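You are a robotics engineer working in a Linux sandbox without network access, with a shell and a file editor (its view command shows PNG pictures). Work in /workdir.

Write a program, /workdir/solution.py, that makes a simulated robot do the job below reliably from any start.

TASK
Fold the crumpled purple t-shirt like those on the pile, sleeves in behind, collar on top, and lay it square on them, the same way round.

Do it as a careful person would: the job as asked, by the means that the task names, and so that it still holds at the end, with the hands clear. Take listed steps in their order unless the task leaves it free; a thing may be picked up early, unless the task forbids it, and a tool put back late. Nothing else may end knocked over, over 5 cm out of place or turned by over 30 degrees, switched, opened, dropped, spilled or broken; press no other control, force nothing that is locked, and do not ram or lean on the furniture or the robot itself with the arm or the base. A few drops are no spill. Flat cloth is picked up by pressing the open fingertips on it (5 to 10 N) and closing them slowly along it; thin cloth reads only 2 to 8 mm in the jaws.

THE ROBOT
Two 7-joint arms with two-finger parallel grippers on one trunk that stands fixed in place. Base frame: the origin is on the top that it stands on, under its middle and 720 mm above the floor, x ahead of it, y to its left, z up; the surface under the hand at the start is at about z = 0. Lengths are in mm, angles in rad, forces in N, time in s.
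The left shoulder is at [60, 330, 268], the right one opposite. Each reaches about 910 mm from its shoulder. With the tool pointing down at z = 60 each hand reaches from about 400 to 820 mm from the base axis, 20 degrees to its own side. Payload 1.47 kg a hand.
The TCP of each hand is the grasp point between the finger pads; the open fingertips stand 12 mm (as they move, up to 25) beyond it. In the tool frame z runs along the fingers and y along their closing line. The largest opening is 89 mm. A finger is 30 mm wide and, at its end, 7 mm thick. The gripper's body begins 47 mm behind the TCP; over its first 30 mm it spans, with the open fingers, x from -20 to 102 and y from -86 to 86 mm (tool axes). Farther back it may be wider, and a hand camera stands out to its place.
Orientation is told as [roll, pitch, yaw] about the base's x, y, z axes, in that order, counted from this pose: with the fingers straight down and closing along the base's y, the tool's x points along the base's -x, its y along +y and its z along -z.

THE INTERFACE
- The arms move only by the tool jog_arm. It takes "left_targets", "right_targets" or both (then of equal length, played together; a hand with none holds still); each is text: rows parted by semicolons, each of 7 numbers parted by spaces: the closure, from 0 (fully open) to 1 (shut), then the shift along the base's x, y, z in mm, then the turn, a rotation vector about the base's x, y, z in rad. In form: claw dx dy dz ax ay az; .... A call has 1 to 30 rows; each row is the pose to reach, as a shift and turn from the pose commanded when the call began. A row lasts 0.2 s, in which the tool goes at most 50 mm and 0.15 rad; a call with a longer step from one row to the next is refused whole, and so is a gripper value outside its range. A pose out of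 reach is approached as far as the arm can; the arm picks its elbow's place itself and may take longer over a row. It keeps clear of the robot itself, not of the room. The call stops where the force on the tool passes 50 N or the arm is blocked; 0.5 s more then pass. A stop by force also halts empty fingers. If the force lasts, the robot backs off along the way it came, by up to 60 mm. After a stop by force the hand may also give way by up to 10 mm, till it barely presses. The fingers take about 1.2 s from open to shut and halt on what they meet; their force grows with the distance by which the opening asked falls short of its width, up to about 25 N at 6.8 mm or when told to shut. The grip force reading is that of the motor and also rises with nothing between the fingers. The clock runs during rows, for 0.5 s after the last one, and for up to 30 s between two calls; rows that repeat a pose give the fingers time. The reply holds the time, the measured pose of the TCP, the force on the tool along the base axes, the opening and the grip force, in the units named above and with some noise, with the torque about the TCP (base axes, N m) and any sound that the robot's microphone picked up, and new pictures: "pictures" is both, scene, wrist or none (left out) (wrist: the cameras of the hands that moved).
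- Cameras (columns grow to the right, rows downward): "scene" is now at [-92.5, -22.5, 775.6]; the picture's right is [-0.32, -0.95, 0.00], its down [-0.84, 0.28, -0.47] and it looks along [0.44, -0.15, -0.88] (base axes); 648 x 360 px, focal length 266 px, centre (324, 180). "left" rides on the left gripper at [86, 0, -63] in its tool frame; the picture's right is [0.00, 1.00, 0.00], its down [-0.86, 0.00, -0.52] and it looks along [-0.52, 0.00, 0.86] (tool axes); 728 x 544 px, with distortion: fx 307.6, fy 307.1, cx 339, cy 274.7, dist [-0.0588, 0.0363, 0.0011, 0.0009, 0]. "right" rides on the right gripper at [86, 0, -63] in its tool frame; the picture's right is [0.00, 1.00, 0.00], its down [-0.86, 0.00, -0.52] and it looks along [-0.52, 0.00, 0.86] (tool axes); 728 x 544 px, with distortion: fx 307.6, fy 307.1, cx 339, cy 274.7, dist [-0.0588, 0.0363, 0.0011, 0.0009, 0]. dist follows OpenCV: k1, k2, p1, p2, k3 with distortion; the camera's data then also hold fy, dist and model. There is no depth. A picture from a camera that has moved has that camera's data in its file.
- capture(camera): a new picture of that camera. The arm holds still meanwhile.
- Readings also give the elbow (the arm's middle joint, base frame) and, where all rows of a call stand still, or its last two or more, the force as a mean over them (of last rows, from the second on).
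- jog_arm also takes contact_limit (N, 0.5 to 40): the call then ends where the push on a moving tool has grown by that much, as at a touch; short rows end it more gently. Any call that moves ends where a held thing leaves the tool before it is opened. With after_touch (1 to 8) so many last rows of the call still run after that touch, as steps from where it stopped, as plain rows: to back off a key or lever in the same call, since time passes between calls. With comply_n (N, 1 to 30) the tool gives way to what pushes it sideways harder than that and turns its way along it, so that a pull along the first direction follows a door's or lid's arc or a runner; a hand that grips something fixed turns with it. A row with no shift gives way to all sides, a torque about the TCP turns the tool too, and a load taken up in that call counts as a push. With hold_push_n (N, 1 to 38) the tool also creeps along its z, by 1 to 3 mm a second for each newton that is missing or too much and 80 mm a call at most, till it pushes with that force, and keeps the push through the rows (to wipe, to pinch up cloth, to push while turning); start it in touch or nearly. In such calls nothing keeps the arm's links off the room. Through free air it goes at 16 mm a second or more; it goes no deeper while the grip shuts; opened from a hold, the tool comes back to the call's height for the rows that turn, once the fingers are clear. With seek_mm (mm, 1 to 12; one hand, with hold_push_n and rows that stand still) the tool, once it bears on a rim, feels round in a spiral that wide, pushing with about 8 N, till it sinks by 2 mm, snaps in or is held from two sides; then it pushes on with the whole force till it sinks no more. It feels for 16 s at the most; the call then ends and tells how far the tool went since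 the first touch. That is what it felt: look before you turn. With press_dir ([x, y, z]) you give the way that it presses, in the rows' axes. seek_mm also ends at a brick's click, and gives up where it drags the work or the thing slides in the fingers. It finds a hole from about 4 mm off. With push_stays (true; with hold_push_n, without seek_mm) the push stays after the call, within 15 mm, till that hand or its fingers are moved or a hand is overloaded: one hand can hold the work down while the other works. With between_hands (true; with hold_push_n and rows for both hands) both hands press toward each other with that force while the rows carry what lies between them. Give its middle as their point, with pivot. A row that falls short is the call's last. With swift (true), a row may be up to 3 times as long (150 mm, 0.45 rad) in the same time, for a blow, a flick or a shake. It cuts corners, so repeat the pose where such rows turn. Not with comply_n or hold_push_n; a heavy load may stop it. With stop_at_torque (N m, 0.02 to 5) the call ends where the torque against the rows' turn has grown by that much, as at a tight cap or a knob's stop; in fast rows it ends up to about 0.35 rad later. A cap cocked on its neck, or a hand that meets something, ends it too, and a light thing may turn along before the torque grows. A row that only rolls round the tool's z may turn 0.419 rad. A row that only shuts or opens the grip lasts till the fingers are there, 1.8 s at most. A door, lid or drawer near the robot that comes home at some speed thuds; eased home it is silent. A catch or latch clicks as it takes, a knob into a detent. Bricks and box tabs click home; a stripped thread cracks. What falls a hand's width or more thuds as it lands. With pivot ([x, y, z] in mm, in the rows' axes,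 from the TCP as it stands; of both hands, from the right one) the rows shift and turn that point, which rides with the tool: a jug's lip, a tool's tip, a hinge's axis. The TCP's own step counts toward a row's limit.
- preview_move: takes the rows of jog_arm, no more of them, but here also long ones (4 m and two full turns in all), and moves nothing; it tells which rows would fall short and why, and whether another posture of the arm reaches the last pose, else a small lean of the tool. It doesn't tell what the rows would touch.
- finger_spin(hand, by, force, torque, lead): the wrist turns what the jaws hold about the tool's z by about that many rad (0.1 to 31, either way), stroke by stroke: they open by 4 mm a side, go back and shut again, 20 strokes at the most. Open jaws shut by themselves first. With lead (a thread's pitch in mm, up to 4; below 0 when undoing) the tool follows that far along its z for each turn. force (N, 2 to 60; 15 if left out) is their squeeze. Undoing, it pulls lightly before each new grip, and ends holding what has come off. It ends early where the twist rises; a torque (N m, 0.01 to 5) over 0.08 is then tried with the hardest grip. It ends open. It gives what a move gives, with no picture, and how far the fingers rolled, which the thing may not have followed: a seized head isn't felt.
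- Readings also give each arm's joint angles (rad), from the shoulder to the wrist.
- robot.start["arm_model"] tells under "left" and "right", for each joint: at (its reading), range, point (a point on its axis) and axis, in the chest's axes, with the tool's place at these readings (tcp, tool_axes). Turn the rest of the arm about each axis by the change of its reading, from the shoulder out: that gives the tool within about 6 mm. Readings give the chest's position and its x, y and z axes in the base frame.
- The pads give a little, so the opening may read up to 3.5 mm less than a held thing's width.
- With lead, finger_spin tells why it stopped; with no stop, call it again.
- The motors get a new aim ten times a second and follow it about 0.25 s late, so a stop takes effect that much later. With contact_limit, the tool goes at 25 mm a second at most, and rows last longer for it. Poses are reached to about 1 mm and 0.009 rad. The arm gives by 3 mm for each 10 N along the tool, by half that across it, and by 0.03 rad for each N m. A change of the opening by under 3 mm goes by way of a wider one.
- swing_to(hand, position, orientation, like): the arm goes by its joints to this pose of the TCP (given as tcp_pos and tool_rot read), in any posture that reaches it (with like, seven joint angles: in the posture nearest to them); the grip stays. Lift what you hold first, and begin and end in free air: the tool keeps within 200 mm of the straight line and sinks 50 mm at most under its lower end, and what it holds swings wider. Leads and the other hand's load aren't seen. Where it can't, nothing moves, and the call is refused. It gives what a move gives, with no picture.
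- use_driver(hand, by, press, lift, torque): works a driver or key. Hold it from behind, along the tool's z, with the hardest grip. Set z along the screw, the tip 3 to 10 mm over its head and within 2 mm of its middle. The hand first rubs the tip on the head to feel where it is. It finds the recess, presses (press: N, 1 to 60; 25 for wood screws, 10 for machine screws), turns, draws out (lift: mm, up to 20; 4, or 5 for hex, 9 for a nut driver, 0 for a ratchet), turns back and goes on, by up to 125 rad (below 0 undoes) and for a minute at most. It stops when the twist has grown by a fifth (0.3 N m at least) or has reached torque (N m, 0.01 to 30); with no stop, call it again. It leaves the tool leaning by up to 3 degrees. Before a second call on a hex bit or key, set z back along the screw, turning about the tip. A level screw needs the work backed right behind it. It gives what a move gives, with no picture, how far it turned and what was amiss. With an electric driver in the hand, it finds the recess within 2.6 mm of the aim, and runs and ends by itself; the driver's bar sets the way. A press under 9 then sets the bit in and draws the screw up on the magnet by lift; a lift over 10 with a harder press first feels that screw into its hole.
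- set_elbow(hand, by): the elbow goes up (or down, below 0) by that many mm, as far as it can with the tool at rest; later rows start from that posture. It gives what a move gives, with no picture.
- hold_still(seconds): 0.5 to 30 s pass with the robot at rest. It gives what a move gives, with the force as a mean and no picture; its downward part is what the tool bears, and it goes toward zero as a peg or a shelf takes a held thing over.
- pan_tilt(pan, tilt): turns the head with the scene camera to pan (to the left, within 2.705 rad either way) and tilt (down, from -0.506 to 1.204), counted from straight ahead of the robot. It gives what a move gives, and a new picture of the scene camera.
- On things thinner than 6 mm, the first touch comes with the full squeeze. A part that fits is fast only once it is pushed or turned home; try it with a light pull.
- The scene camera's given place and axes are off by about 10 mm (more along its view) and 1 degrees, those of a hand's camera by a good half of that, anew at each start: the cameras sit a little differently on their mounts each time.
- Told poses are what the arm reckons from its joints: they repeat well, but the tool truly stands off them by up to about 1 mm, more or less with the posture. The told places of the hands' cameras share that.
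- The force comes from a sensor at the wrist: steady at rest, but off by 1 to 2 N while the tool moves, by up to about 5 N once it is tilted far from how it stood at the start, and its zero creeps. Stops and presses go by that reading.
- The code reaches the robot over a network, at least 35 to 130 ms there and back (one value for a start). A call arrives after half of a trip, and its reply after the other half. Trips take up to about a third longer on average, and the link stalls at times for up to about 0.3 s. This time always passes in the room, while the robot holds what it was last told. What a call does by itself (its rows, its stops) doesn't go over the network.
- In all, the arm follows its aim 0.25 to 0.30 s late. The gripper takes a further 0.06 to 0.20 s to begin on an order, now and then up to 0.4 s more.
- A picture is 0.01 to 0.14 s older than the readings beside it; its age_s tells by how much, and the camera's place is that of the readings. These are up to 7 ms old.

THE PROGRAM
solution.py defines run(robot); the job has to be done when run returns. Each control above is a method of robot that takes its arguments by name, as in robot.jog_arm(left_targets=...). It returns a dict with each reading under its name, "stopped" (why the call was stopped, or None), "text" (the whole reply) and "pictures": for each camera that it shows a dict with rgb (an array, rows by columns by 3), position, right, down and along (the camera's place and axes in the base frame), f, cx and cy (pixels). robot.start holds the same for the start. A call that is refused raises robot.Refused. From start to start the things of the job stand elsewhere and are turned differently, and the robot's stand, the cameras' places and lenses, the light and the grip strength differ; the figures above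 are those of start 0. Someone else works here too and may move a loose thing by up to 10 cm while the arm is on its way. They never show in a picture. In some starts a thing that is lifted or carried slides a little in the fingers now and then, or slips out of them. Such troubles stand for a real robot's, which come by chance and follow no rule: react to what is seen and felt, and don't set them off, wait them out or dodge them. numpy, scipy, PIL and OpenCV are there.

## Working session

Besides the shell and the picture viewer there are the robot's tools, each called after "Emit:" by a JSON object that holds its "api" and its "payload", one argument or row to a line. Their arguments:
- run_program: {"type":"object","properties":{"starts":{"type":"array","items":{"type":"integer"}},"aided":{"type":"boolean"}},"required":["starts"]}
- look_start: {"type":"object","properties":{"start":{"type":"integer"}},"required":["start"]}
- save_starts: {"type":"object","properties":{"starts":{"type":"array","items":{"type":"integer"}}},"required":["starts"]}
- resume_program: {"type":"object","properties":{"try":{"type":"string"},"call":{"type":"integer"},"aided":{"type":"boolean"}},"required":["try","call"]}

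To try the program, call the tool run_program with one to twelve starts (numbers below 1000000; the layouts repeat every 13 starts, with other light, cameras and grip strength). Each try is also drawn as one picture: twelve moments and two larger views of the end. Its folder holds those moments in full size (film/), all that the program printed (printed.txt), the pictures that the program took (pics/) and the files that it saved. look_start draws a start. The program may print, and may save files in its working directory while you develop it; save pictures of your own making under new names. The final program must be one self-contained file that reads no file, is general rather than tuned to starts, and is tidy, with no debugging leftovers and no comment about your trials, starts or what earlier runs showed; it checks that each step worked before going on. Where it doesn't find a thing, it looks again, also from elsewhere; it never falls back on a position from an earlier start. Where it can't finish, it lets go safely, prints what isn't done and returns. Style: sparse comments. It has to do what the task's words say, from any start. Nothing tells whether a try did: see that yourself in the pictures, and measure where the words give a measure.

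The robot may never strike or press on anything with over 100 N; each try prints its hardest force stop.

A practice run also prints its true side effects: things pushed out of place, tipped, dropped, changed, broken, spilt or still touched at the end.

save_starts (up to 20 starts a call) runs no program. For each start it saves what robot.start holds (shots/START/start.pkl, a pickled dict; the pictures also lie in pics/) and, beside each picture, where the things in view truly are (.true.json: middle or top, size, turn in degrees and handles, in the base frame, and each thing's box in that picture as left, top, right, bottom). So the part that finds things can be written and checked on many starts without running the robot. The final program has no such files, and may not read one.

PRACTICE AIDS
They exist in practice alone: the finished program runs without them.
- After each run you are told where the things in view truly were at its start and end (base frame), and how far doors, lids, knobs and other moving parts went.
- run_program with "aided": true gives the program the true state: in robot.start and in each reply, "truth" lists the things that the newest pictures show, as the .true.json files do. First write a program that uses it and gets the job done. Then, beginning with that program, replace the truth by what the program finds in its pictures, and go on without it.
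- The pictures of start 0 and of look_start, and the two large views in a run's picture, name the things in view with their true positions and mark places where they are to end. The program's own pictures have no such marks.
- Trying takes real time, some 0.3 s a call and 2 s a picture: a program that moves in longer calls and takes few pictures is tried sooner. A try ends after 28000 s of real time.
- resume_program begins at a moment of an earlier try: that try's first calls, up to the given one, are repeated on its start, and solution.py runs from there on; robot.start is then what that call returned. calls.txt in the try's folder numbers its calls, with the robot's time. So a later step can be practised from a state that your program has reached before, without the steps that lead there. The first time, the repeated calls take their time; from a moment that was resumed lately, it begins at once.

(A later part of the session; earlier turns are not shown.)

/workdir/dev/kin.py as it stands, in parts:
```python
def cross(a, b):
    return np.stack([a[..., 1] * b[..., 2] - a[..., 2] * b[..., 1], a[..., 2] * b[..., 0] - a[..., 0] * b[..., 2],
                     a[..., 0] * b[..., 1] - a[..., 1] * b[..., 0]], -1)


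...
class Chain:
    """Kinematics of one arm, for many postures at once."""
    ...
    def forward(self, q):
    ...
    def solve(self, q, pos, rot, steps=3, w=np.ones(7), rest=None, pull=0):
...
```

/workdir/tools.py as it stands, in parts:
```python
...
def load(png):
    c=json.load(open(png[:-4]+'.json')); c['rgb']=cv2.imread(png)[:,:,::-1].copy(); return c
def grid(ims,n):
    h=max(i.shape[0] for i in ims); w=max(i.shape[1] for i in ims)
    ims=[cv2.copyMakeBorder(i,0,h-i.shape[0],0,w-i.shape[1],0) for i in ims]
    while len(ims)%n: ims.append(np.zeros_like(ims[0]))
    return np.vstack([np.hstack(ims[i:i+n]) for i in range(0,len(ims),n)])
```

View /workdir/v/m.png

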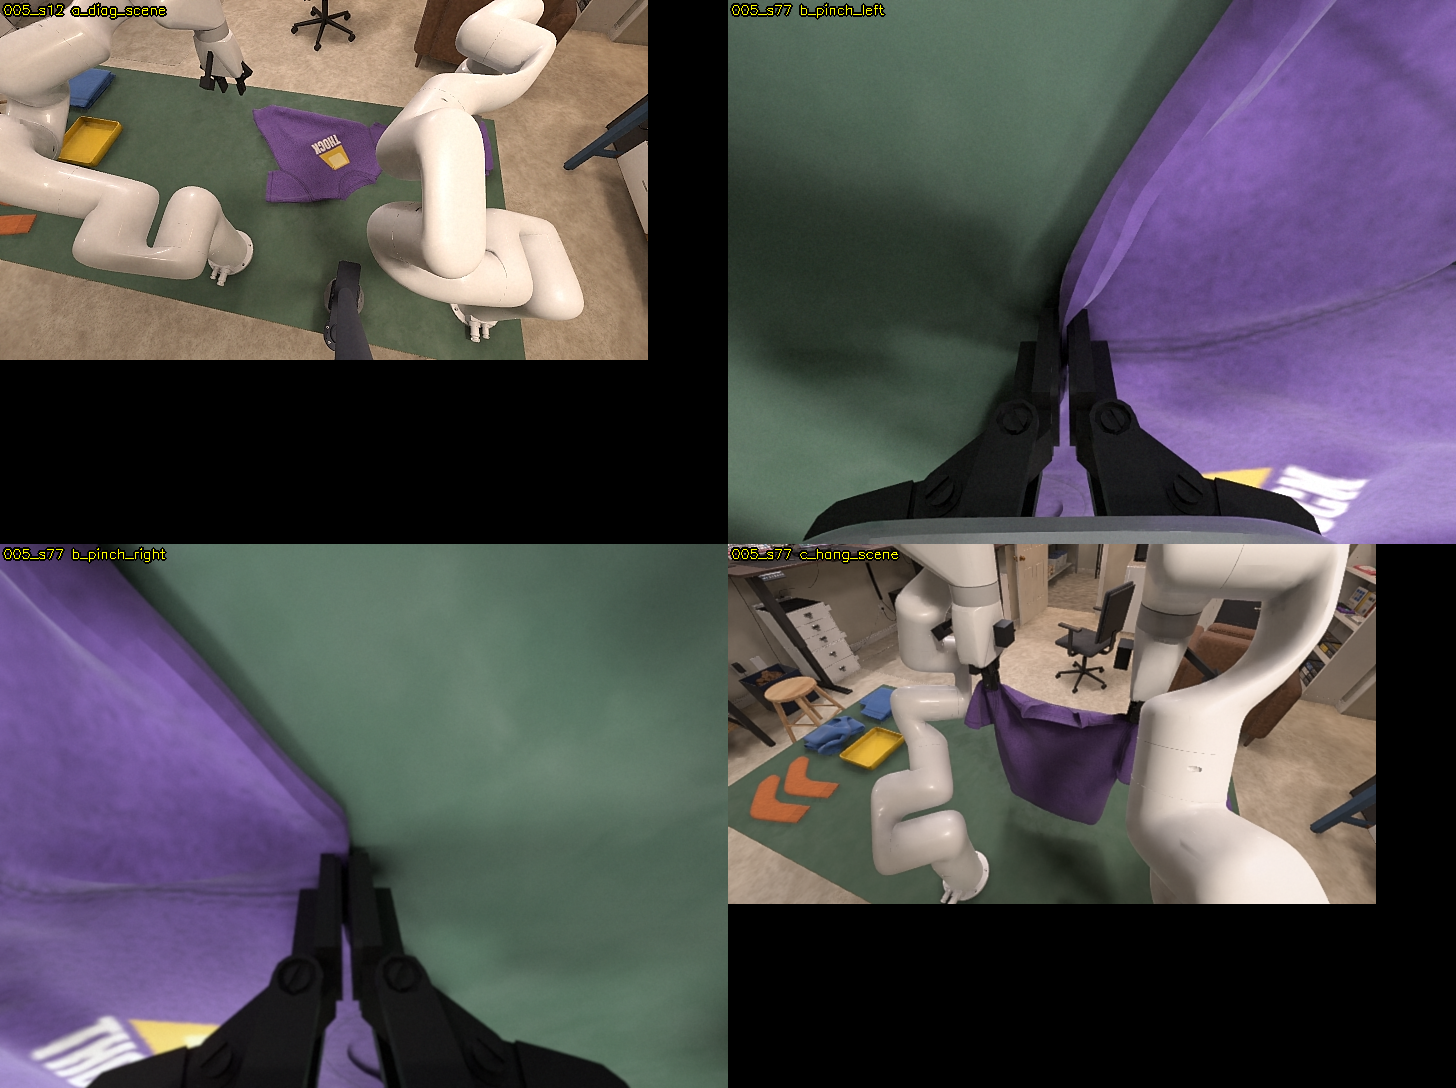

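```bash
cd /workdir; cat > dev/lib1.py <<'E'
import numpy as np, time, os, re, cv2, json
from scipy.spatial.transform import Rotation as Rot
LOG=open('log.txt','w')
def print(*a,**k):
    LOG.write(' '.join(str(x) for x in a)+'\n'); LOG.flush()
np.set_printoptions(precision=1,suppress=True,linewidth=160)
HANDS=('left','right')
R0=np.diag([-1.,1,-1])
def rpy(r,p,y): return Rot.from_euler('xyz',[r,p,y]).as_matrix()@R0
def unit(a): a=np.asarray(a,float); return a/np.linalg.norm(a)
def frame(z,x):
    z=unit(z); x=np.array(x,float); x=unit(x-z*(x@z))
    return np.stack([x,np.cross(z,x),z],1)
V=lambda *a: np.array(a,float)
def down(cam,lean=(0,0)):
    "tool down, camera toward cam (2-vector), fingertips leaning toward lean (tan)"
    return frame((lean[0],lean[1],-1),(cam[0],cam[1],0))
E
cat dev/kin.py >> dev/lib1.py; cat >> dev/lib1.py <<'E'

def between(ra,rb,wind=0):
    ax=np.cross(ra[:,2],rb[:,2]); s=np.linalg.norm(ax)
    swing=ax/max(s,1e-9)*np.arctan2(s,ra[:,2]@rb[:,2])
    m=(Rot.from_rotvec(swing).as_matrix()@ra).T@rb
    return swing,np.arctan2(m[1,0],m[0,0])+2*np.pi*wind
class Short(Exception): pass
class Bot:
    def __init__(s,robot):
        s.r=robot; s.last=robot.start; s.t0=time.time()
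        s.claw={h:(0. if robot.start[h+'_finger_gap']>80 else 1. if robot.start[h+'_finger_gap']<20 else 1-robot.start[h+'_finger_gap']/89) for h in HANDS}
        s.pics=dict(robot.start.get('pictures',{})); s.truth=robot.start.get('truth'); s.n=0
        am=robot.start.get('arm_model')
        if am is None:
            import pickle; am=pickle.load(open('/workdir/shots/12/start.pkl','rb'))['arm_model']
        s.chain={h:Chain(am[h],V(*robot.start['chest position'])) for h in HANDS}
    def call(s,name,**k):
        t=time.time(); r=getattr(s.r,name)(**k); s.n+=1
        if 'left_tcp_pos' in r: s.last=r
        s.pics.update(r.get('pictures') or {})
        if r.get('truth'): s.truth=r['truth']
        l=s.last
        print(f"#{s.n} {name} real {time.time()-t:.0f} t={l['time']}",*[f"{h[0].upper()} {l[h+'_tcp_pos']} g{l[h+'_finger_gap']} F{l[h+'_wrist_force']}" for h in HANDS],r.get('stopped') or '')
        extra=[x for x in r['text'].split('\n') if not re.match(r'(time|(left|right)_(tcp|tool|wrist|ft|finger|grip|joint|elbow|mean)|chest|head pan|stopped in|(left|right) joints allow)',x)]
        if extra: print('   >>',' | '.join(extra))
        return r
    def snap(s,name,*cams):
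        for c in cams:
            p=s.pics[c]; cv2.imwrite(f'{name}_{c}.png',p['rgb'][:,:,::-1]); json.dump({k:np.asarray(v).tolist() for k,v in p.items() if k!='rgb'},open(f'{name}_{c}.json','w'))
    def pos(s,h): return V(*s.last[h+'_tcp_pos'])
    def rot(s,h): return rpy(*s.last[h+'_tool_rot'])
    def q(s,h): return V(*s.last[h+'_joint angles'])
    def shirt(s):
        return [t for t in s.truth if t['name']=='purple t-shirt'][0]
    def show(s):
        try: t=s.shirt(); print('   truth',{k:t[k] for k in('own_corners','neck','lies_open','top_z','corners')})
        except Exception: pass
    def track(s,h,q,rows):
        q=q[None]; worst=0
        for p,r,_ in rows:
            q=s.chain[h].solve(q,p[None],r[None],2)
            a,b,_,_=s.chain[h].forward(q)
            worst=max(worst,np.linalg.norm(a[0]-p)+100*np.linalg.norm(b[0]-r))
        return q[0],worst
    def leg(s,a,b,n,wind):
        sw,tw=between(a[1],b[1],wind)
        return [(a[0]+(b[0]-a[0])*t,Rot.from_rotvec(sw*t).as_matrix()@a[1]@Rot.from_rotvec([0,0,tw*t]).as_matrix(),b[2]) for t in np.arange(1,n+1)/n]
    def move(s,step=45.,turn=0.14,hold=0,free=False,**k):
        paths={h:k.pop(h) for h in HANDS if h in k}
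        paths={h:(p if isinstance(p,list) else [p]) for h,p in paths.items()}
        cur={h:(s.pos(h),s.rot(h),s.claw[h]) for h in paths}; q={h:s.q(h) for h in paths}
        seq={h:[] for h in paths}
        def count(a,b,wind):
            sw,tw=between(a[1],b[1],wind)
            return int(max(1,np.ceil(np.linalg.norm(b[0]-a[0])/step),np.ceil(np.hypot(np.linalg.norm(sw),tw)/turn)))
        for i in range(max(len(p) for p in paths.values())):
            goal={}; wind={}
            for h,p in paths.items():
                w=p[min(i,len(p)-1)]; w=tuple(w)+(None,)*(3-len(w))
                goal[h]=tuple(c if a is None else a for a,c in zip(w,cur[h]))
                best=None
                for wd in ((0,-np.sign(between(cur[h][1],goal[h][1])[1])) if free else (0,)):
                    qq,e=s.track(h,q[h],s.leg(cur[h],goal[h],count(cur[h],goal[h],wd),wd))
                    if best is None or e<best[0]: best=(e,wd,qq)
                    if e<3: break
                e,wind[h],q[h]=best
                if e>3: print('   !! predicted short',h,i,round(e,1),q[h].round(2).tolist())
            n=max(count(cur[h],goal[h],wind[h]) for h in paths)
            for h in paths: seq[h]+=s.leg(cur[h],goal[h],n,wind[h]); cur[h]=goal[h]
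        for h in paths: seq[h]+=[seq[h][-1]]*hold
        return s.play(seq,**k)
    def play(s,seq,pictures=None,**k):
        base={h:(s.pos(h),s.rot(h)) for h in seq}
        N=len(next(iter(seq.values())))
        for i in range(0,N,30):
            a={}
            for h in seq:
                p0,r0=base[h]; part=seq[h][i:i+30]
                a[h+'_targets']=';'.join(' '.join(f'{v:.4f}' for v in [c,*(p-p0),*Rot.from_matrix(r@r0.T).as_rotvec()]) for p,r,c in part)
                base[h]=part[-1][:2]; s.claw[h]=part[-1][2]
            if pictures and i+30>=N: a['pictures']=pictures
            r=s.call('jog_arm',**a,**k)
            if r['stopped']: break
            for h in seq:
                if not k and np.linalg.norm(s.pos(h)-base[h][0])+100*np.linalg.norm(s.rot(h)-base[h][1])>25:
                    print('   !! short',h,base[h][0],s.q(h).round(2).tolist()); raise Short
        return r
def pinch(b,pts,open_=0.5,push=6,z=0):
    b.move(**{h:[(V(p[0],p[1],z+110),R,open_),(V(p[0],p[1],z+60),),(V(p[0],p[1],z+29),)] for h,(p,R) in pts.items()},free=True)
    b.play({h:[(b.pos(h),b.rot(h),c) for c in np.linspace(open_,1,4)[1:].tolist()+[1]] for h in pts},hold_push_n=push)
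def release(b,hands=HANDS,c=0.65,up=100):
    b.move(**{h:[(None,None,c),(b.pos(h)+V(0,0,up),)] for h in hands})
def yaw(a): return rpy(0,0,np.radians(a))
def look(b,name,c,z=330):
    b.move(left=(V(c[0]+20,c[1]+20,z),rpy(0,0.5,0),0),right=(V(330,min(c[1]-380,-300),330),down((0,-1))),free=True,pictures='wrist')
    b.snap(name,'left'); b.show()
def prefix(b,Y=150):
    t=b.shirt(); c=V(*t['own_corners'][3]); m=V(*t['centre'])
    d=(m-c)*[1,1,0]; d/=np.linalg.norm(d)
    p=c+d*5
    b.move(left=(V(400,300,400),rpy(0,0,0)),free=True)
    pinch(b,{'right':(p,rpy(0,0,0))},0.6)
    side=frame((0,-1,-0.15),(0,0,1))
    b.move(right=[(V(p[0],p[1],300),),(V(400,0,760),frame((0.8,0.5,-0.3),(0,0,-1)))],left=(V(400,220,260),side,0),step=35,hold=5,pictures='wrist',free=True); b.show()
    q=V(*b.shirt()['own_corners'][1])
    b.move(left=[(q+V(0,90,15),),(q+V(0,0,15),)],step=35)
    b.move(left=(None,None,1))
    D=545
    RL=frame((0,-0.5,-0.86),(-1,0,0)); RR=frame((0,0.5,-0.86),(-1,0,0))
    Hh=365; x0=200
    b.move(left=[(V(400,Y+150,380),frame((0,-1,-1),(0,-1,1))),(V(x0,Y+D/2,420),RL)],right=[(V(400,Y-120,620),None),(V(x0,Y-D/2,420),RR)],step=40)
    b.move(left=[(V(x0+30,Y+D/2,Hh-40),),(V(x0+Hh+20,Y+D/2,45),)],right=[(V(x0+30,Y-D/2,Hh-40),),(V(x0+Hh+20,Y-D/2,45),)],step=35)
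    release(b,c=0.5)
    look(b,'a_diag',(420,Y))
def shirt_frame(b):
    t=b.shirt(); N=V(*t['neck'][:2]); H=V(*t['own_corners'][1][:2]); B=V(*t['own_corners'][2][:2])
    M=np.array([[0,-15],[-172,-467],[-267,-117.]]); P=np.array([N,H,B])
    A=(P-P.mean(0)).T@(M-M.mean(0)); U,_,W=np.linalg.svd(A); R=U@W
    o=N-R@M[0]
    return o,R
def flat_frame(b):
    t=b.shirt(); P=np.array([t['neck'][:2]]+[c[:2] for c in t['own_corners'][:2]])
    M=np.array([[0,-15],[172,-467],[-172,-467.]])
    A=(P-P.mean(0)).T@(M-M.mean(0))
    l=unit(P[0]-(P[1]+P[2])/2); s=V(-l[1],l[0])
    return (P[1]+P[2])/2+l*467,np.stack([s,l],1)
E
cat > dev/e5.py <<'E'
def both(b,path,D,Y,**k):
    return b.move(left=[(V(x,Y+D/2,z),) for x,z in path],right=[(V(x,Y-D/2,z),) for x,z in path],**k)
def shoulders(b,S,Y,ins=10,H=520):
    o,R=shirt_frame(b)
    top=np.interp(S,[56,148,267],[0,-39,-117])
    P=sorted([o+R@V(s*S,top-ins) for s in(-1,1)],key=lambda p:-p[1])
    e=unit(P[0]-P[1])
    b.move(left=(V(*(P[0]+e*60),200),down(e)),right=(V(*(P[1]-e*60),200),down(-e)),free=True)
    pinch(b,{'left':(P[0],down(e)),'right':(P[1],down(-e))})
    D=2*S-4
    b.move(left=[(V(*P[0],150),),(V(300,Y+D/2,H),down((0,1)))],right=[(V(*P[1],150),),(V(300,Y-D/2,H),down((0,-1)))],step=35,hold=3)
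    return D,467+top-ins-5
def methodH(b,S,cam,lead):
    Y=120; D,L=shoulders(b,S,Y); xh=330
    both(b,[(xh-20,L+45),(xh+lead+30,L-5),(xh+233+lead,L-233+25),(xh+467-L-5,36)],D,Y,step=30); b.show()
    release(b); look(b,'b_half',(xh+116,Y))
    t=b.shirt(); x0=t['neck'][0]-15; y0=t['neck'][1]+103
    P={'left':V(x0+40,y0),'right':V(x0+215,y0)}
    if cam==0: R={'left':down((-1,0),(0.15,0)),'right':down((1,0),(-0.15,0))}
    else: R={'left':down((0,1),(0.25,0)),'right':down((0,-1),(-0.25,0))}
    b.move(left=(V(x0-20,y0+40,200),R['left']),right=(V(x0+280,y0-200,200),R['right']),free=True)
    b.move(right=(V(x0+260,y0,200),))
    pinch(b,{h:(P[h],R[h]) for h in HANDS},0.4)
    def go(path,**k): b.move(left=[(V(x+40,y,z),) for x,y,z in path],right=[(V(x+215,y,z),) for x,y,z in path],**k)
    go([(x0,y0,120),(x0,y0-60,440)],step=35,hold=3,pictures='both'); b.snap('c_hang','scene'); b.show()
    yA=y0
    go([(x0,yA-206+164,400),(x0,yA-206-lead,231),(x0,yA,45)],step=30); b.show()
    release(b); look(b,'d_done',(x0+116,yA-103),250)
def methodS(b,S,var):
    Y=150; D,L=shoulders(b,S,Y); xh=200
    both(b,[(xh-20,L+45),(xh+50,L-5),(xh+L+20,32)],D,Y,step=30); b.show()
    release(b); look(b,'b_flat',(xh+233,Y))
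    o,R=flat_frame(b); print(o,R)
    for sg in (1,-1):
        pts={'left':V(160,-450),'right':(V(250,-135) if var==0 else V(200,-95) if var==1 else V(225,-150))}
        if sg<0: pts={'left':pts['right'],'right':pts['left']}
        W=lambda s,l,z: V(*(o+R@V(sg*s,l)),z)
        Rs={h:down(R[:,1]*(1 if pts[h][1]>-300 else -1)) for h in HANDS}
        if sg>0: Rs['left']=down((-1,0)); 
        b.move(**{h:(W(*pts[h],200),Rs[h]) for h in HANDS},free=True)
        pinch(b,{h:(W(*pts[h],0),Rs[h]) for h in HANDS})
        path={h:[(W(103+(pts[h][0]-103)*np.cos(a),pts[h][1],30+(pts[h][0]-103)*np.sin(a)*0.85+4*a/3),) for a in np.linspace(0,np.pi,7)[1:]] for h in HANDS}
        b.move(**path,step=30); release(b); look(b,f'c_flap{1-sg}',(xh+233,Y))
    P=[o+R@V(s*85,-25) for s in(1,-1)]
    Rs={'left':down((0,1),(0,-0.15)),'right':down((0,-1),(0,0.15))}
    b.move(left=(V(*P[0],200)+V(0,50,0),Rs['left']),right=(V(*P[1],200)-V(0,50,0),Rs['right']),free=True)
    pinch(b,{'left':(P[0],Rs['left']),'right':(P[1],Rs['right'])})
    path=[(-233+208*np.cos(a),32+208*np.sin(a)*0.8+12*a/3) for a in np.linspace(0,np.pi,7)[1:]]
    b.move(**{h:[(V(*(o+R@V(s*85,l)),z),) for l,z in path] for h,s in(('left',1),('right',-1))},step=30)
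    release(b); look(b,'d_done',(xh+116,Y),250)
def methodZ(b,S,cam):
    Y=150; D,L=shoulders(b,S,Y); xh=660
    both(b,[(xh+20,L+45),(xh-50,L-5),(xh-L-20,32)],D,Y,step=30); b.show()
    release(b); look(b,'b_flat',(xh-233,Y))
    o,R=flat_frame(b); print(o,R)
    ls={'left':-35,'right':-455}
    W=lambda s,l,z: V(*(o+R@V(-s,l)),z)
    Rs={'left':down((-1,0)),'right':down((1,0))} if cam==0 else {'left':down((0,1)),'right':down((0,-1))}
    b.move(**{h:(W(103,ls[h],200),Rs[h]) for h in HANDS},free=True)
    pinch(b,{h:(W(103,ls[h],0),Rs[h]) for h in HANDS})
    def go(path,**k): b.move(**{h:[(W(s,ls[h],z),) for s,z in path] for h in HANDS},**k)
    go([(103,120),(60,440)],step=35,hold=3,pictures='both'); b.snap('c_hang','scene')
    go([(61,400),(-118,231),(103,38)],step=30); release(b); look(b,'c_strip',(xh-233,Y))
    Rs={'left':down((0,1),(0,-0.15)),'right':down((0,-1),(0,0.15))}
    b.move(left=(W(150,-233,200),Rs['left']),right=(W(-150,-233,200),Rs['right']),free=True)
    pinch(b,{'left':(W(85,-233,0),Rs['left']),'right':(W(-85,-233,0),Rs['right'])},z=3)
    def go(path,**k): b.move(**{h:[(W(s,l,z),) for l,z in path] for h,s in(('left',85),('right',-85))},**k)
    go([(-233,300),(-10,275),(-60,230),(-250,45)],step=30); release(b); look(b,'d_done',W(0,-116,0),250)
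def run(robot):
    k=int(os.getcwd().split('start')[-1])//13
    b=Bot(robot)
    try:
        prefix(b)
        [lambda:methodH(b,148,0,20),lambda:methodH(b,148,1,20),lambda:methodH(b,103,0,20),lambda:methodH(b,190,0,30),
         lambda:methodS(b,148,0),lambda:methodS(b,103,1),lambda:methodS(b,190,2),
         lambda:methodZ(b,148,0),lambda:methodZ(b,190,1)][k]()
    except Exception as e:
        import traceback; print(traceback.format_exc())
E
cat dev/lib1.py dev/e5.py > solution.py; python -c "import ast;ast.parse(open('solution.py').read())"
```

```text
(no output)
```

Emit:
{"api": "run_program", "payload": {
  "starts": [12,25,38,51,64,77,90,103,116],
  "aided": true
}}

```text
start 12: the program ran to its end; ended at 69 s after 16 calls; force stops 0; side effects: merch tee is still touched; picture: runs/008_start12/film.png
truly, at the start (base frame, mm): purple t-shirt middle [249.0, -276.0, 24.0], its own corners (two of the hem, then the upper outer ends) [[307.0, -238.0, 1.0], [285.0, -251.0, 2.0], [200.0, -247.0, 1.0], [362.0, -344.0, 1.0]], the middle of its top edge [227.0, -339.0, 2.0], 21% lying open; folded purple t-shirt middle [555.0, -299.0, 31.0], turned 91.0 degrees; folded purple t-shirt middle [558.0, -303.0, 10.0], turned 89.0 degrees
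truly, at the end (base frame, mm): purple t-shirt middle [382.0, 151.0, 193.0], its own corners (two of the hem, then the upper outer ends) [[329.0, 8.0, 11.0], [325.0, 308.0, 2.0], [400.0, 310.0, 290.0], [449.0, -41.0, 231.0]], the middle of its top edge [350.0, 123.0, 355.0], 21% lying open

start 25: the program ran to its end; ended at 70 s after 16 calls; force stops 0; side effects: merch tee is still touched; picture: runs/008_start25/film.png
truly, at the start (base frame, mm): purple t-shirt middle [249.0, -276.0, 24.0], its own corners (two of the hem, then the upper outer ends) [[307.0, -238.0, 1.0], [285.0, -251.0, 2.0], [200.0, -247.0, 1.0], [362.0, -344.0, 1.0]], the middle of its top edge [227.0, -339.0, 2.0], 21% lying open; folded purple t-shirt middle [555.0, -299.0, 31.0], turned 91.0 degrees; folded purple t-shirt middle [558.0, -303.0, 10.0], turned 89.0 degrees
truly, at the end (base frame, mm): purple t-shirt middle [381.0, 143.0, 188.0], its own corners (two of the hem, then the upper outer ends) [[322.0, -9.0, 12.0], [361.0, 312.0, 4.0], [327.0, 301.0, 303.0], [452.0, -41.0, 238.0]], the middle of its top edge [350.0, 120.0, 345.0], 22% lying open

start 38: the program ran to its end; ended at 89 s after 20 calls; force stops 0; side effects: none; picture: runs/008_start38/film.png
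truly, at the start (base frame, mm): purple t-shirt middle [249.0, -276.0, 24.0], its own corners (two of the hem, then the upper outer ends) [[307.0, -238.0, 1.0], [285.0, -251.0, 2.0], [200.0, -247.0, 1.0], [362.0, -344.0, 1.0]], the middle of its top edge [227.0, -339.0, 2.0], 21% lying open; folded purple t-shirt middle [555.0, -299.0, 31.0], turned 91.0 degrees; folded purple t-shirt middle [558.0, -303.0, 10.0], turned 89.0 degrees
truly, at the end (base frame, mm): purple t-shirt middle [430.0, 224.0, 23.0], its own corners (two of the hem, then the upper outer ends) [[361.0, 211.0, 2.0], [231.0, 254.0, 7.0], [457.0, 264.0, 16.0], [356.0, 155.0, 35.0]], the middle of its top edge [434.0, 213.0, 34.0], 19% lying open; folded purple t-shirt middle [555.0, -299.0, 31.0], turned 91.0 degrees; folded purple t-shirt middle [558.0, -303.0, 10.0], turned 89.0 degrees

start 51: the program ran to its end; ended at 61 s after 16 calls; force stops 0; side effects: merch tee is still touched; picture: runs/008_start51/film.png
truly, at the start (base frame, mm): purple t-shirt middle [249.0, -276.0, 24.0], its own corners (two of the hem, then the upper outer ends) [[307.0, -238.0, 1.0], [285.0, -251.0, 2.0], [200.0, -247.0, 1.0], [362.0, -344.0, 1.0]], the middle of its top edge [227.0, -339.0, 2.0], 21% lying open; folded purple t-shirt middle [555.0, -299.0, 31.0], turned 91.0 degrees; folded purple t-shirt middle [558.0, -303.0, 10.0], turned 89.0 degrees
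truly, at the end (base frame, mm): purple t-shirt middle [365.0, 128.0, 219.0], its own corners (two of the hem, then the upper outer ends) [[322.0, -23.0, 2.0], [320.0, 310.0, 1.0], [378.0, 368.0, 347.0], [380.0, -126.0, 319.0]], the middle of its top edge [330.0, 119.0, 319.0], 18% lying open

start 64: the program ran to its end; ended at 66 s after 16 calls; force stops 0; side effects: merch tee is still touched; picture: runs/008_start64/film.png
truly, at the start (base frame, mm): purple t-shirt middle [249.0, -276.0, 24.0], its own corners (two of the hem, then the upper outer ends) [[307.0, -238.0, 1.0], [285.0, -251.0, 2.0], [200.0, -247.0, 1.0], [362.0, -344.0, 1.0]], the middle of its top edge [227.0, -339.0, 2.0], 21% lying open; folded purple t-shirt middle [555.0, -299.0, 31.0], turned 91.0 degrees; folded purple t-shirt middle [558.0, -303.0, 10.0], turned 89.0 degrees
truly, at the end (base frame, mm): purple t-shirt middle [324.0, 162.0, 112.0], its own corners (two of the hem, then the upper outer ends) [[197.0, 1.0, 4.0], [201.0, 320.0, 2.0], [337.0, 364.0, 193.0], [401.0, -36.0, 150.0]], the middle of its top edge [331.0, 148.0, 248.0], 41% lying open; folded purple t-shirt middle [555.0, -299.0, 31.0], turned 91.0 degrees; folded purple t-shirt middle [558.0, -303.0, 10.0], turned 89.0 degrees

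start 77: the program ran to its end; ended at 73 s after 16 calls; force stops 0; side effects: merch tee is still touched; picture: runs/008_start77/film.png
truly, at the start (base frame, mm): purple t-shirt middle [249.0, -276.0, 24.0], its own corners (two of the hem, then the upper outer ends) [[307.0, -238.0, 1.0], [285.0, -251.0, 2.0], [200.0, -247.0, 1.0], [362.0, -344.0, 1.0]], the middle of its top edge [227.0, -339.0, 2.0], 21% lying open; folded purple t-shirt middle [555.0, -299.0, 31.0], turned 91.0 degrees; folded purple t-shirt middle [558.0, -303.0, 10.0], turned 89.0 degrees
truly, at the end (base frame, mm): purple t-shirt middle [328.0, 150.0, 93.0], its own corners (two of the hem, then the upper outer ends) [[212.0, -10.0, 2.0], [196.0, 305.0, 5.0], [433.0, 240.0, 109.0], [429.0, 19.0, 99.0]], the middle of its top edge [368.0, 147.0, 250.0], 38% lying open

start 90: the program ran to its end; ended at 65 s after 16 calls; force stops 0; side effects: merch tee is still touched; picture: runs/008_start90/film.png
truly, at the start (base frame, mm): purple t-shirt middle [249.0, -276.0, 24.0], its own corners (two of the hem, then the upper outer ends) [[307.0, -238.0, 1.0], [285.0, -251.0, 2.0], [200.0, -247.0, 1.0], [362.0, -344.0, 1.0]], the middle of its top edge [227.0, -339.0, 2.0], 21% lying open; folded purple t-shirt middle [555.0, -299.0, 31.0], turned 91.0 degrees; folded purple t-shirt middle [558.0, -303.0, 10.0], turned 89.0 degrees
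truly, at the end (base frame, mm): purple t-shirt middle [309.0, 159.0, 123.0], its own corners (two of the hem, then the upper outer ends) [[180.0, -1.0, 4.0], [172.0, 330.0, 2.0], [336.0, 399.0, 235.0], [359.0, -92.0, 195.0]], the middle of its top edge [314.0, 149.0, 205.0], 43% lying open; folded purple t-shirt middle [555.0, -299.0, 31.0], turned 91.0 degrees; folded purple t-shirt middle [558.0, -303.0, 10.0], turned 89.0 degrees

start 103: the program ran to its end; ended at 62 s after 16 calls; force stops 0; side effects: merch tee is still touched; picture: runs/008_start103/film.png
truly, at the start (base frame, mm): purple t-shirt middle [249.0, -276.0, 24.0], its own corners (two of the hem, then the upper outer ends) [[307.0, -238.0, 1.0], [285.0, -251.0, 2.0], [200.0, -247.0, 1.0], [362.0, -344.0, 1.0]], the middle of its top edge [227.0, -339.0, 2.0], 21% lying open; folded purple t-shirt middle [555.0, -299.0, 31.0], turned 91.0 degrees; folded purple t-shirt middle [558.0, -303.0, 10.0], turned 89.0 degrees
truly, at the end (base frame, mm): purple t-shirt middle [318.0, 152.0, 306.0], its own corners (two of the hem, then the upper outer ends) [[339.0, -2.0, 56.0], [364.0, 291.0, 59.0], [276.0, 374.0, 410.0], [382.0, -46.0, 400.0]], the middle of its top edge [287.0, 144.0, 471.0], 13% lying open

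start 116: the program ran to its end; ended at 66 s after 15 calls; force stops 0; side effects: merch tee is still touched; picture: runs/008_start116/film.png
truly, at the start (base frame, mm): purple t-shirt middle [249.0, -276.0, 24.0], its own corners (two of the hem, then the upper outer ends) [[307.0, -238.0, 1.0], [285.0, -251.0, 2.0], [200.0, -247.0, 1.0], [362.0, -344.0, 1.0]], the middle of its top edge [227.0, -339.0, 2.0], 21% lying open; folded purple t-shirt middle [555.0, -299.0, 31.0], turned 91.0 degrees; folded purple t-shirt middle [558.0, -303.0, 10.0], turned 89.0 degrees
truly, at the end (base frame, mm): purple t-shirt middle [298.0, 154.0, 324.0], its own corners (two of the hem, then the upper outer ends) [[295.0, -8.0, 75.0], [322.0, 328.0, 79.0], [297.0, 402.0, 458.0], [335.0, -74.0, 436.0]], the middle of its top edge [268.0, 144.0, 426.0], 14% lying open
```

```bash
cd /workdir; for s in 12 64 103 38; do echo == $s; grep -v truth runs/008_start$s/log.txt | tail -22 | cut -c1-200 | grep -v '^  File\|^    '; done
```

```text
== 12
<run_path>.Short

== 64
<run_path>.Short

== 103
<run_path>.Short

== 38
Traceback (most recent call last):
<run_path>.Short
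```

```bash
cd /workdir; for s in 12 64 103 38; do echo == $s; grep '^#\|!!' runs/008_start$s/log.txt | tail -9 | cut -c1-200 ; done
```

```text
== 12
#14 jog_arm real 65 t=62.4 L [271.9, 151.8, 27.2] g3.7 F[0.5, 1.4, 7.3] R [450.9, -83.7, 26.7] g1.2 F[0.5, 0.9, 6.0] 
   !! predicted short left 1 15.7 [2.38, -1.08, -0.42, 1.51, -0.71, 2.56, -3.05]
#15 jog_arm real 24 t=66.8 L [298.5, 266.8, 516.8] g3.7 F[0.2, -0.2, -0.3] R [298.6, -27.0, 516.8] g1.2 F[0.1, 0.1, 0.0] 
   !! predicted short left 1 6.6 [2.61, -1.53, -0.39, 1.77, -1.03, 2.68, -3.05]
   !! predicted short left 2 112.5 [2.51, -1.86, -0.77, 1.75, -1.79, 2.38, -3.05]
   !! predicted short left 3 104.6 [1.7, -2.01, -1.46, 2.63, -1.7, 2.0, -3.05]
#16 jog_arm real 8 t=68.6 L [380.7, 265.7, 407.6] g3.7 F[0.2, -0.2, -0.3] R [400.4, -26.3, 386.8] g1.2 F[0.0, 0.2, 0.4] 
   !! short left [379. 266.  36.] [2.66, -1.54, -0.35, 1.76, -1.04, 2.73, -3.06]
    print('   !! short',h,base[h][0],s.q(h).round(2).tolist()); raise Short
== 64
#12 jog_arm real 2 t=48.5 L [239.4, 208.5, 199.8] g88.4 F[-0.1, -0.2, -0.2] R [490.8, -122.8, 199.6] g44.0 F[-0.4, -0.4, 0.3] 
#13 jog_arm real 4 t=50.7 L [275.2, 160.1, 28.3] g44.0 F[0.0, 0.6, 0.0] R [455.1, -75.3, 29.0] g44.0 F[-0.2, -0.2, 0.0] 
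#14 jog_arm real 41 t=58.1 L [276.1, 159.2, 27.1] g3.0 F[1.1, 0.9, 5.4] R [456.3, -75.1, 27.2] g1.9 F[-0.1, 0.3, 5.9] 
   !! predicted short left 1 14.6 [2.37, -1.12, -0.36, 1.5, -0.71, 2.63, -3.05]
#15 jog_arm real 28 t=62.6 L [298.7, 297.0, 517.4] g3.0 F[-0.1, -0.2, -0.7] R [298.9, 3.8, 516.5] g1.9 F[-0.1, 0.0, -0.4] 
   !! predicted short left 2 144.3 [2.24, -1.86, -1.28, 1.74, -1.82, 1.9, -3.05]
#16 jog_arm real 19 t=66.0 L [365.8, 295.3, 294.4] g3.0 F[-0.4, -0.3, -0.4] R [378.1, 3.4, 281.8] g1.9 F[0.0, -0.2, 0.4] 
   !! short left [633. 296.  32.] [2.54, -1.92, -0.39, 2.15, -1.06, 2.73, -3.06]
    print('   !! short',h,base[h][0],s.q(h).round(2).tolist()); raise Short
== 103
   !! predicted short left 0 241.5 [2.9, -0.95, -0.86, 0.45, -1.9, 2.38, -3.05]
   !! predicted short right 0 139.2 [-2.42, -0.74, 2.14, 0.49, 0.73, 2.08, 1.82]
   !! predicted short left 1 206.4 [2.72, -1.16, -0.79, 0.86, -1.72, 2.42, -3.05]
   !! predicted short right 1 114.4 [-2.41, -0.79, 2.25, 0.49, 0.67, 2.0, 1.89]
   !! predicted short left 2 140.8 [0.95, -2.01, -1.63, 3.16, -1.64, 2.03, -3.05]
   !! predicted short right 2 18.3 [-0.88, -0.24, 2.05, 2.58, 0.46, 0.51, 2.34]
#16 jog_arm real 5 t=62.0 L [310.0, 295.8, 515.9] g2.4 F[-0.2, 0.0, -0.5] R [327.5, 3.5, 511.7] g2.4 F[-0.4, 0.2, -0.5] 
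   !! short left [312.1 296.  115.6] [2.52, -1.18, -0.31, 1.46, -0.76, 2.73, -3.03]
    print('   !! short',h,base[h][0],s.q(h).round(2).tolist()); raise Short
== 38
   !! predicted short left 3 3.6 [1.78, -1.45, -1.53, 2.66, -1.48, 1.47, -2.75]
#16 jog_arm real 23 t=77.1 L [537.1, 221.3, 185.6] g2.0 F[-0.4, 0.3, 0.0] R [537.5, 17.3, 183.6] g0.0 F[0.0, 0.0, -0.3] 
#17 jog_arm real 10 t=79.4 L [360.1, 220.8, 38.1] g2.0 F[2.5, 0.2, 7.9] R [358.0, 17.3, 32.9] g0.0 F[-0.1, 0.0, -0.1] 
#18 jog_arm real 15 t=82.5 L [358.5, 220.8, 135.0] g31.1 F[0.0, 0.1, 0.0] R [358.1, 17.6, 132.9] g30.8 F[0.2, 0.0, -0.3] 
#19 jog_arm real 5 t=84.9 L [466.7, 140.9, 330.6] g88.7 F[0.3, -0.5, -0.2] R [330.0, -300.1, 330.1] g30.8 F[-0.2, -0.1, -0.2] 
   !! predicted short right 0 133.1 [-2.36, -1.0, 2.52, 0.71, 0.58, 1.65, 0.51]
#20 jog_arm real 2 t=88.5 L [409.1, 321.9, 220.1] g88.7 F[-0.5, -0.1, 0.4] R [619.3, 28.2, 227.2] g30.8 F[-0.2, -0.2, -0.3] 
   !! short left [399. 356. 200.] [1.65, -1.46, -1.0, 2.38, -1.1, 1.84, -2.16]
    print('   !! short',h,base[h][0],s.q(h).round(2).tolist()); raise Short
```

```bash
cd /workdir; grep -h 'truth' runs/008_start12/log.txt | sed -n 2p | cut -c1-250; grep -h '^#14' runs/008_*/log.txt | cut -c1-150; cat > tv.py <<'E'
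import sys,glob
from tools import *
# tv.py out cols x0 x1 y0 y1 res z globs : rectified views with 50 mm ticks
out,n=sys.argv[1],int(sys.argv[2]); x0,x1,y0,y1,res,z=map(float,sys.argv[3:9]); ims=[]
for g in sys.argv[9:]:
    for f in sorted(glob.glob(g)):
        im=top(load(f),x0,x1,y0,y1,res,z)[:,:,::-1].copy()
        for x in np.arange(np.ceil(x0/100)*100,x1,100):
            for y in np.arange(np.ceil(y0/100)*100,y1,100):
                cv2.drawMarker(im,(int((y1-y)/res),int((x1-x)/res)),(255,255,255),0,5)
        p=f.split('/'); lab=p[1].replace('start','s')+' '+p[-1][:-4]
        cv2.putText(im,lab,(3,14),0,0.45,(0,0,0),3); cv2.putText(im,lab,(3,14),0,0.45,(0,255,255),1)
        ims.append(im)
cv2.imwrite(out,grid(ims,n)); print(len(ims))
E
python tv.py v/m.png 2 150 700 -200 500 1.2 3 'runs/008_start12/a_*.png' 'runs/008_start38/a_*.png'
```

```text
   truth {'own_corners': [[435.0, 219.0, 2.0], [597.0, 418.0, 2.0], [241.0, 279.0, 12.0], [586.0, -123.0, 1.0]], 'neck': [333.0, 14.0, 2.0], 'lies_open': 0.76, 'top_z': 30.0, 'corners': [[243.0, 292.0, 3.0], [359.0, -41.0, 3.0], [597.0, -121.0, 10.0]
#14 jog_arm real 45 t=56.7 L [275.8, 157.1, 27.3] g4.0 F[0.1, -0.5, 5.8] R [463.2, -71.7, 26.8] g2.8 F[-0.5, 0.0, 5.6] 
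#14 jog_arm real 78 t=62.0 L [267.7, 207.0, 27.1] g3.6 F[0.5, 0.5, 5.5] R [500.9, -93.5, 26.8] g3.2 F[-0.2, 0.5, 5.4] 
#14 jog_arm real 65 t=62.4 L [271.9, 151.8, 27.2] g3.7 F[0.5, 1.4, 7.3] R [450.9, -83.7, 26.7] g1.2 F[0.5, 0.9, 6.0] 
#14 jog_arm real 66 t=63.6 L [274.6, 160.8, 27.0] g4.8 F[0.1, 0.5, 6.2] R [460.1, -71.1, 26.8] g0.7 F[0.6, 0.1, 5.9] 
#14 jog_arm real 65 t=69.2 L [291.6, 110.0, 26.8] g2.0 F[0.7, 0.7, 5.8] R [419.7, -50.2, 27.1] g2.9 F[0.5, 0.4, 6.0] 
#14 jog_arm real 47 t=54.7 L [276.6, 210.5, 26.9] g3.8 F[1.4, 0.1, 5.7] R [509.1, -89.5, 26.9] g2.8 F[-1.2, 0.3, 7.6] 
#14 jog_arm real 41 t=58.1 L [276.1, 159.2, 27.1] g3.0 F[1.1, 0.9, 5.4] R [456.3, -75.1, 27.2] g1.9 F[-0.1, 0.3, 5.9] 
#14 jog_arm real 59 t=64.9 L [291.9, 115.9, 26.8] g3.1 F[0.5, 0.2, 5.7] R [416.1, -46.3, 27.1] g3.1 F[-0.7, 0.5, 6.3] 
#14 jog_arm real 51 t=57.2 L [271.9, 213.8, 27.0] g3.2 F[0.5, 0.6, 5.8] R [503.9, -87.5, 26.5] g2.8 F[-0.6, 0.7, 6.5] 
2
```

View /workdir/v/m.png

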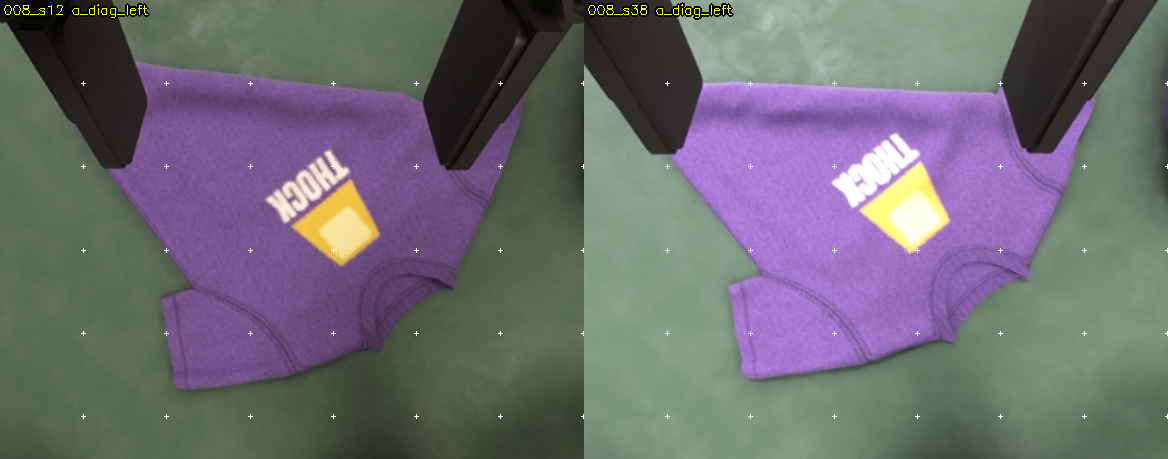

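```bash
cd /workdir; python - <<'E'
s=open('dev/lib1.py').read()
s=s.replace("    def leg(s,a,b,n,wind):","""    def posture(s,h,p,r,q3=0):
        c=s.chain[h]; w=p-r[:,2]*230-c.point[0]; az=np.arctan2(w[1],w[0])*c.axis[0][2]
        lo,hi=c.low.copy(),c.high.copy(); c.low[6],c.high[6]=-99,99
        q=c.solve(V(az,0,q3,1.4,0,1.2,0)[None],p[None],r[None],30,w=V(1,1,0,1,1,1,1))[0]
        c.low,c.high=lo,hi; q[6]=(q[6]+np.pi)%(2*np.pi)-np.pi
        return q
    def ready(s,**k):
        for h,(p,r,*c) in k.items():
            q=s.posture(h,p,r)
            s.call('swing_to',hand=h,position=p.tolist(),orientation=Rot.from_matrix(r@R0).as_euler('xyz').tolist(),like=q.tolist())
            print('   like',q.round(2).tolist(),s.q(h).round(2).tolist())
    def leg(s,a,b,n,wind):""")
s=s.replace("""    b.move(left=(V(c[0]+20,c[1]+20,z),rpy(0,0.5,0),0),right=(V(330,min(c[1]-380,-300),330),down((0,-1))),free=True,pictures='wrist')
""","""    b.ready(right=(V(330,min(c[1]-380,-300),330),down((0,-1))),left=(V(c[0]+120,c[1],z),rpy(0,0.5,0)))
    b.move(left=(None,None,1),pictures='wrist')
""")
open('dev/lib1.py','w').write(s)
s=open('dev/e5.py').read()
s=s.replace("""    return b.move(left=[(V(x,Y+D/2,z),) for x,z in path],right=[(V(x,Y-D/2,z),) for x,z in path],**k)""",
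"""    ln=lambda z:(max(0,z-150)/250,0)
    return b.move(left=[(V(x,Y+D/2,z-25+25/np.hypot(1,ln(z)[0])),down((0,1),ln(z))) for x,z in path],right=[(V(x,Y-D/2,z-25+25/np.hypot(1,ln(z)[0])),down((0,-1),ln(z))) for x,z in path],**k)""")
s=s.replace("ins=10,H=520","ins=17,H=500")
s=s.replace("b.move(left=(V(*(P[0]+e*60),200),down(e)),right=(V(*(P[1]-e*60),200),down(-e)),free=True)","b.ready(left=(V(*(P[0]+e*60),200),down(e)),right=(V(*(P[1]-e*60),200),down(-e)))")
s=s.replace("(V(300,Y+D/2,H),down((0,1)))","(V(380,Y+D/2,H),down((0,1),(1.4,0)))").replace("(V(300,Y-D/2,H),down((0,-1)))","(V(380,Y-D/2,H),down((0,-1),(1.4,0)))")
s=s.replace("b.move(left=(V(x0-20,y0+40,200),R['left']),right=(V(x0+280,y0-200,200),R['right']),free=True)\n    b.move(right=(V(x0+260,y0,200),))","b.ready(left=(V(x0+260,y0+40,200),R['left']),right=(V(x0,y0-40,200),R['right']))")
s=s.replace("P={'left':V(x0+40,y0),'right':V(x0+215,y0)}","P={'right':V(x0+40,y0),'left':V(x0+215,y0)}")
s=s.replace("R={'left':down((-1,0),(0.15,0)),'right':down((1,0),(-0.15,0))}","R={'right':down((-1,0),(0.15,0)),'left':down((1,0),(-0.15,0))}")
s=s.replace("R={'left':down((0,1),(0.25,0)),'right':down((0,-1),(-0.25,0))}","R={'left':down((0,1),(-0.25,0)),'right':down((0,1),(0.25,0))}")
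s=s.replace("b.move(left=[(V(x+40,y,z),) for x,y,z in path],right=[(V(x+215,y,z),) for x,y,z in path],**k)","b.move(right=[(V(x+40,y,z),) for x,y,z in path],left=[(V(x+215,y,z),) for x,y,z in path],**k)")
s=s.replace("Y=120; D,L=shoulders(b,S,Y); xh=330","Y=60; D,L=shoulders(b,S,Y); xh=280")
s=s.replace("(x0,y0-60,440)","(x0,y0-60,410)")
s=s.replace("b.move(**{h:(W(*pts[h],200),Rs[h]) for h in HANDS},free=True)","b.ready(**{h:(W(*pts[h],200),Rs[h]) for h in ('left','right')})")
s=s.replace("""        pts={'left':V(160,-450),'right':(V(250,-135) if var==0 else V(200,-95) if var==1 else V(225,-150))}
        if sg<0: pts={'left':pts['right'],'right':pts['left']}
""","""        pts={'right':V(155,-450),'left':(V(245,-135) if var==0 else V(200,-100) if var==1 else V(215,-160))}
""").replace("        if sg>0: Rs['left']=down((-1,0)); \n","")
s=s.replace("def methodS(b,S,var):\n    Y=150;","def methodS(b,S,var):\n    Y=110;")
s=s.replace("b.move(left=(V(*P[0],200)+V(0,50,0),Rs['left']),right=(V(*P[1],200)-V(0,50,0),Rs['right']),free=True)","b.ready(left=(V(*P[0],200)+V(0,50,0),Rs['left']),right=(V(*P[1],200)-V(0,50,0),Rs['right']))")
s=s.replace("Y=150; D,L=shoulders(b,S,Y); xh=660","Y=110; D,L=shoulders(b,S,Y); xh=660")
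s=s.replace("ls={'left':-35,'right':-455}","ls={'right':-40,'left':-450}")
s=s.replace("Rs={'left':down((-1,0)),'right':down((1,0))} if cam==0 else {'left':down((0,1)),'right':down((0,-1))}","Rs={'right':down((-1,0)),'left':down((1,0))} if cam==0 else {'left':down((0,1)),'right':down((0,1))}")
s=s.replace("b.move(**{h:(W(103,ls[h],200),Rs[h]) for h in HANDS},free=True)","b.ready(**{h:(W(103,ls[h],200),Rs[h]) for h in HANDS})")
s=s.replace("(60,440)]","(60,410)]")
s=s.replace("b.move(left=(W(150,-233,200),Rs['left']),right=(W(-150,-233,200),Rs['right']),free=True)","b.ready(left=(W(150,-233,200),Rs['left']),right=(W(-150,-233,200),Rs['right']))")
open('dev/e5.py','w').write(s)
E
cat > fake.py <<'E'
"""Kinematic stand-in for the robot: dry-runs dev programs with canned truth."""
import numpy as np, pickle, copy, os, sys, runpy
from scipy.spatial.transform import Rotation as Rot
exec(open('/workdir/dev/kin.py').read())
R0=np.diag([-1.,1,-1])
class Fake:
    class Refused(Exception): pass
    def __init__(s,k,truths):
        s.start=pickle.load(open(f'/workdir/shots/{k}/start.pkl','rb')); s.st=copy.deepcopy(s.start); s.truths=truths
        s.ch={h:Chain(s.start['arm_model'][h],np.array(s.start['chest position'])) for h in('left','right')}
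        s.q={h:np.array(s.start[h+'_joint angles'])[None] for h in s.ch}; s.start['truth']=truths(0); s.n=0
    def reply(s):
        r=dict(s.st); r['text']=''; r['stopped']=None; s.n+=1; r['truth']=s.truths(s.n)
        for h in s.ch:
            p,R,_,_=s.ch[h].forward(s.q[h]); r[h+'_tcp_pos']=p[0].round(1).tolist(); r[h+'_tool_rot']=Rot.from_matrix(R[0]@R0).as_euler('xyz').tolist(); r[h+'_joint angles']=s.q[h][0].tolist()
        return r
    def jog_arm(s,**k):
        for h in s.ch:
            if h+'_targets' in k:
                p,R,_,_=s.ch[h].forward(s.q[h])
                for row in k[h+'_targets'].split(';'):
                    v=np.array(row.split(),float); s.q[h]=s.ch[h].solve(s.q[h],p+v[1:4],Rot.from_rotvec(v[4:]).as_matrix()@R,3)
        return s.reply()
    def swing_to(s,hand,position,orientation,like):
        s.q[hand]=s.ch[hand].solve(np.array(like)[None],np.array(position)[None],(Rot.from_euler('xyz',orientation).as_matrix()@R0)[None],5); return s.reply()
    def __getattr__(s,n): return lambda **k: s.reply()
E
cat dev/lib1.py dev/e5.py > solution.py
cat > dry5.py <<'E'
from fake import *
for k in range(9):
    os.makedirs(f'/tmp/d/start{12+13*k}',exist_ok=True); os.chdir(f'/tmp/d/start{12+13*k}')
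    g=runpy.run_path('/workdir/solution.py'); st={'s':0}
    def T(n):
        d={'name':'purple t-shirt','centre':[249,-276,24],'corners':[],'top_z':0,'lies_open':0}
        if n<4: d.update(own_corners=[[0,0,0]]*3+[[362,-344,1]],neck=[0,0,0])
        elif n<9: d.update(own_corners=[[451,-17,208]]*4,neck=[0,0,0])
        elif n<20: d.update(own_corners=[[435.0, 219.0, 2.0], [597.0, 418.0, 2.0], [241.0, 279.0, 12.0], [586.0, -123.0, 1.0]],neck=[333,14,2])
        elif k<4: d.update(own_corners=[[0,0,0]]*4,neck=[295,60,5])
        elif k<7: d.update(own_corners=[[200,282,0],[200,-62,0],[0,0,0],[0,0,0]],neck=[652,110,5])
        else: d.update(own_corners=[[660,282,0],[660,-62,0],[0,0,0],[0,0,0]],neck=[208,110,5])
        return [d]
    g['run'](Fake(12,T)); g['LOG'].close()
    print(k,[l.strip()[:110] for l in open('log.txt') if '!!' in l or 'Error' in l][:4])
E
python dry5.py
```

```text
0 ['!! predicted short right 1 19.2 [-0.41, -1.16, 0.28, 2.31, 0.85, 2.0, 3.05]']
1 ['!! predicted short right 1 19.2 [-0.41, -1.16, 0.28, 2.31, 0.85, 2.0, 3.05]']
2 ['!! predicted short right 1 19.2 [-0.41, -1.16, 0.28, 2.31, 0.85, 2.0, 3.05]']
3 ['!! predicted short right 1 19.2 [-0.41, -1.16, 0.28, 2.31, 0.85, 2.0, 3.05]']
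4 ['!! predicted short right 1 19.2 [-0.41, -1.16, 0.28, 2.31, 0.85, 2.0, 3.05]', '!! predicted short left 5 29.0 [0.51, -0.61, 0.22, 3.16, 0.51, 0.5, 1.82]', '!! short left [226.  195.   44.6] [0.51, -0.61, 0.22, 3.16, 0.51, 0.5, 1.82]', "print('   !! short',h,base[h][0],s.q(h).round(2).tolist()); raise Short"]
5 ['!! predicted short right 1 19.2 [-0.41, -1.16, 0.28, 2.31, 0.85, 2.0, 3.05]', '!! predicted short left 5 29.0 [0.51, -0.61, 0.22, 3.16, 0.51, 0.5, 1.82]', '!! short left [226.  195.   44.6] [0.51, -0.61, 0.22, 3.16, 0.51, 0.5, 1.82]', "print('   !! short',h,base[h][0],s.q(h).round(2).tolist()); raise Short"]
6 ['!! predicted short right 1 19.2 [-0.41, -1.16, 0.28, 2.31, 0.85, 2.0, 3.05]', '!! predicted short left 5 29.0 [0.51, -0.61, 0.22, 3.16, 0.51, 0.5, 1.82]', '!! short left [226.  195.   44.6] [0.51, -0.61, 0.22, 3.16, 0.51, 0.5, 1.82]', "print('   !! short',h,base[h][0],s.q(h).round(2).tolist()); raise Short"]
7 ['!! predicted short right 1 19.2 [-0.41, -1.16, 0.28, 2.31, 0.85, 2.0, 3.05]', '!! predicted short left 2 40.9 [0.63, -0.63, -0.46, 3.16, -0.51, 0.57, 2.26]', '!! short left [234. 256.  32.] [0.63, -0.63, -0.46, 3.16, -0.51, 0.57, 2.26]', "print('   !! short',h,base[h][0],s.q(h).round(2).tolist()); raise Short"]
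8 ['!! predicted short right 1 19.2 [-0.41, -1.16, 0.28, 2.31, 0.85, 2.0, 3.05]', '!! predicted short left 1 8.4 [0.27, 0.84, 0.02, 0.25, -0.01, 2.05, 1.84]', '!! predicted short left 1 34.3 [0.53, 1.3, 0.0, -0.05, -0.01, 1.89, 2.1]', '!! predicted short left 2 501.7 [0.23, 2.06, -0.03, -0.05, -0.07, 2.55, 1.76]']
```

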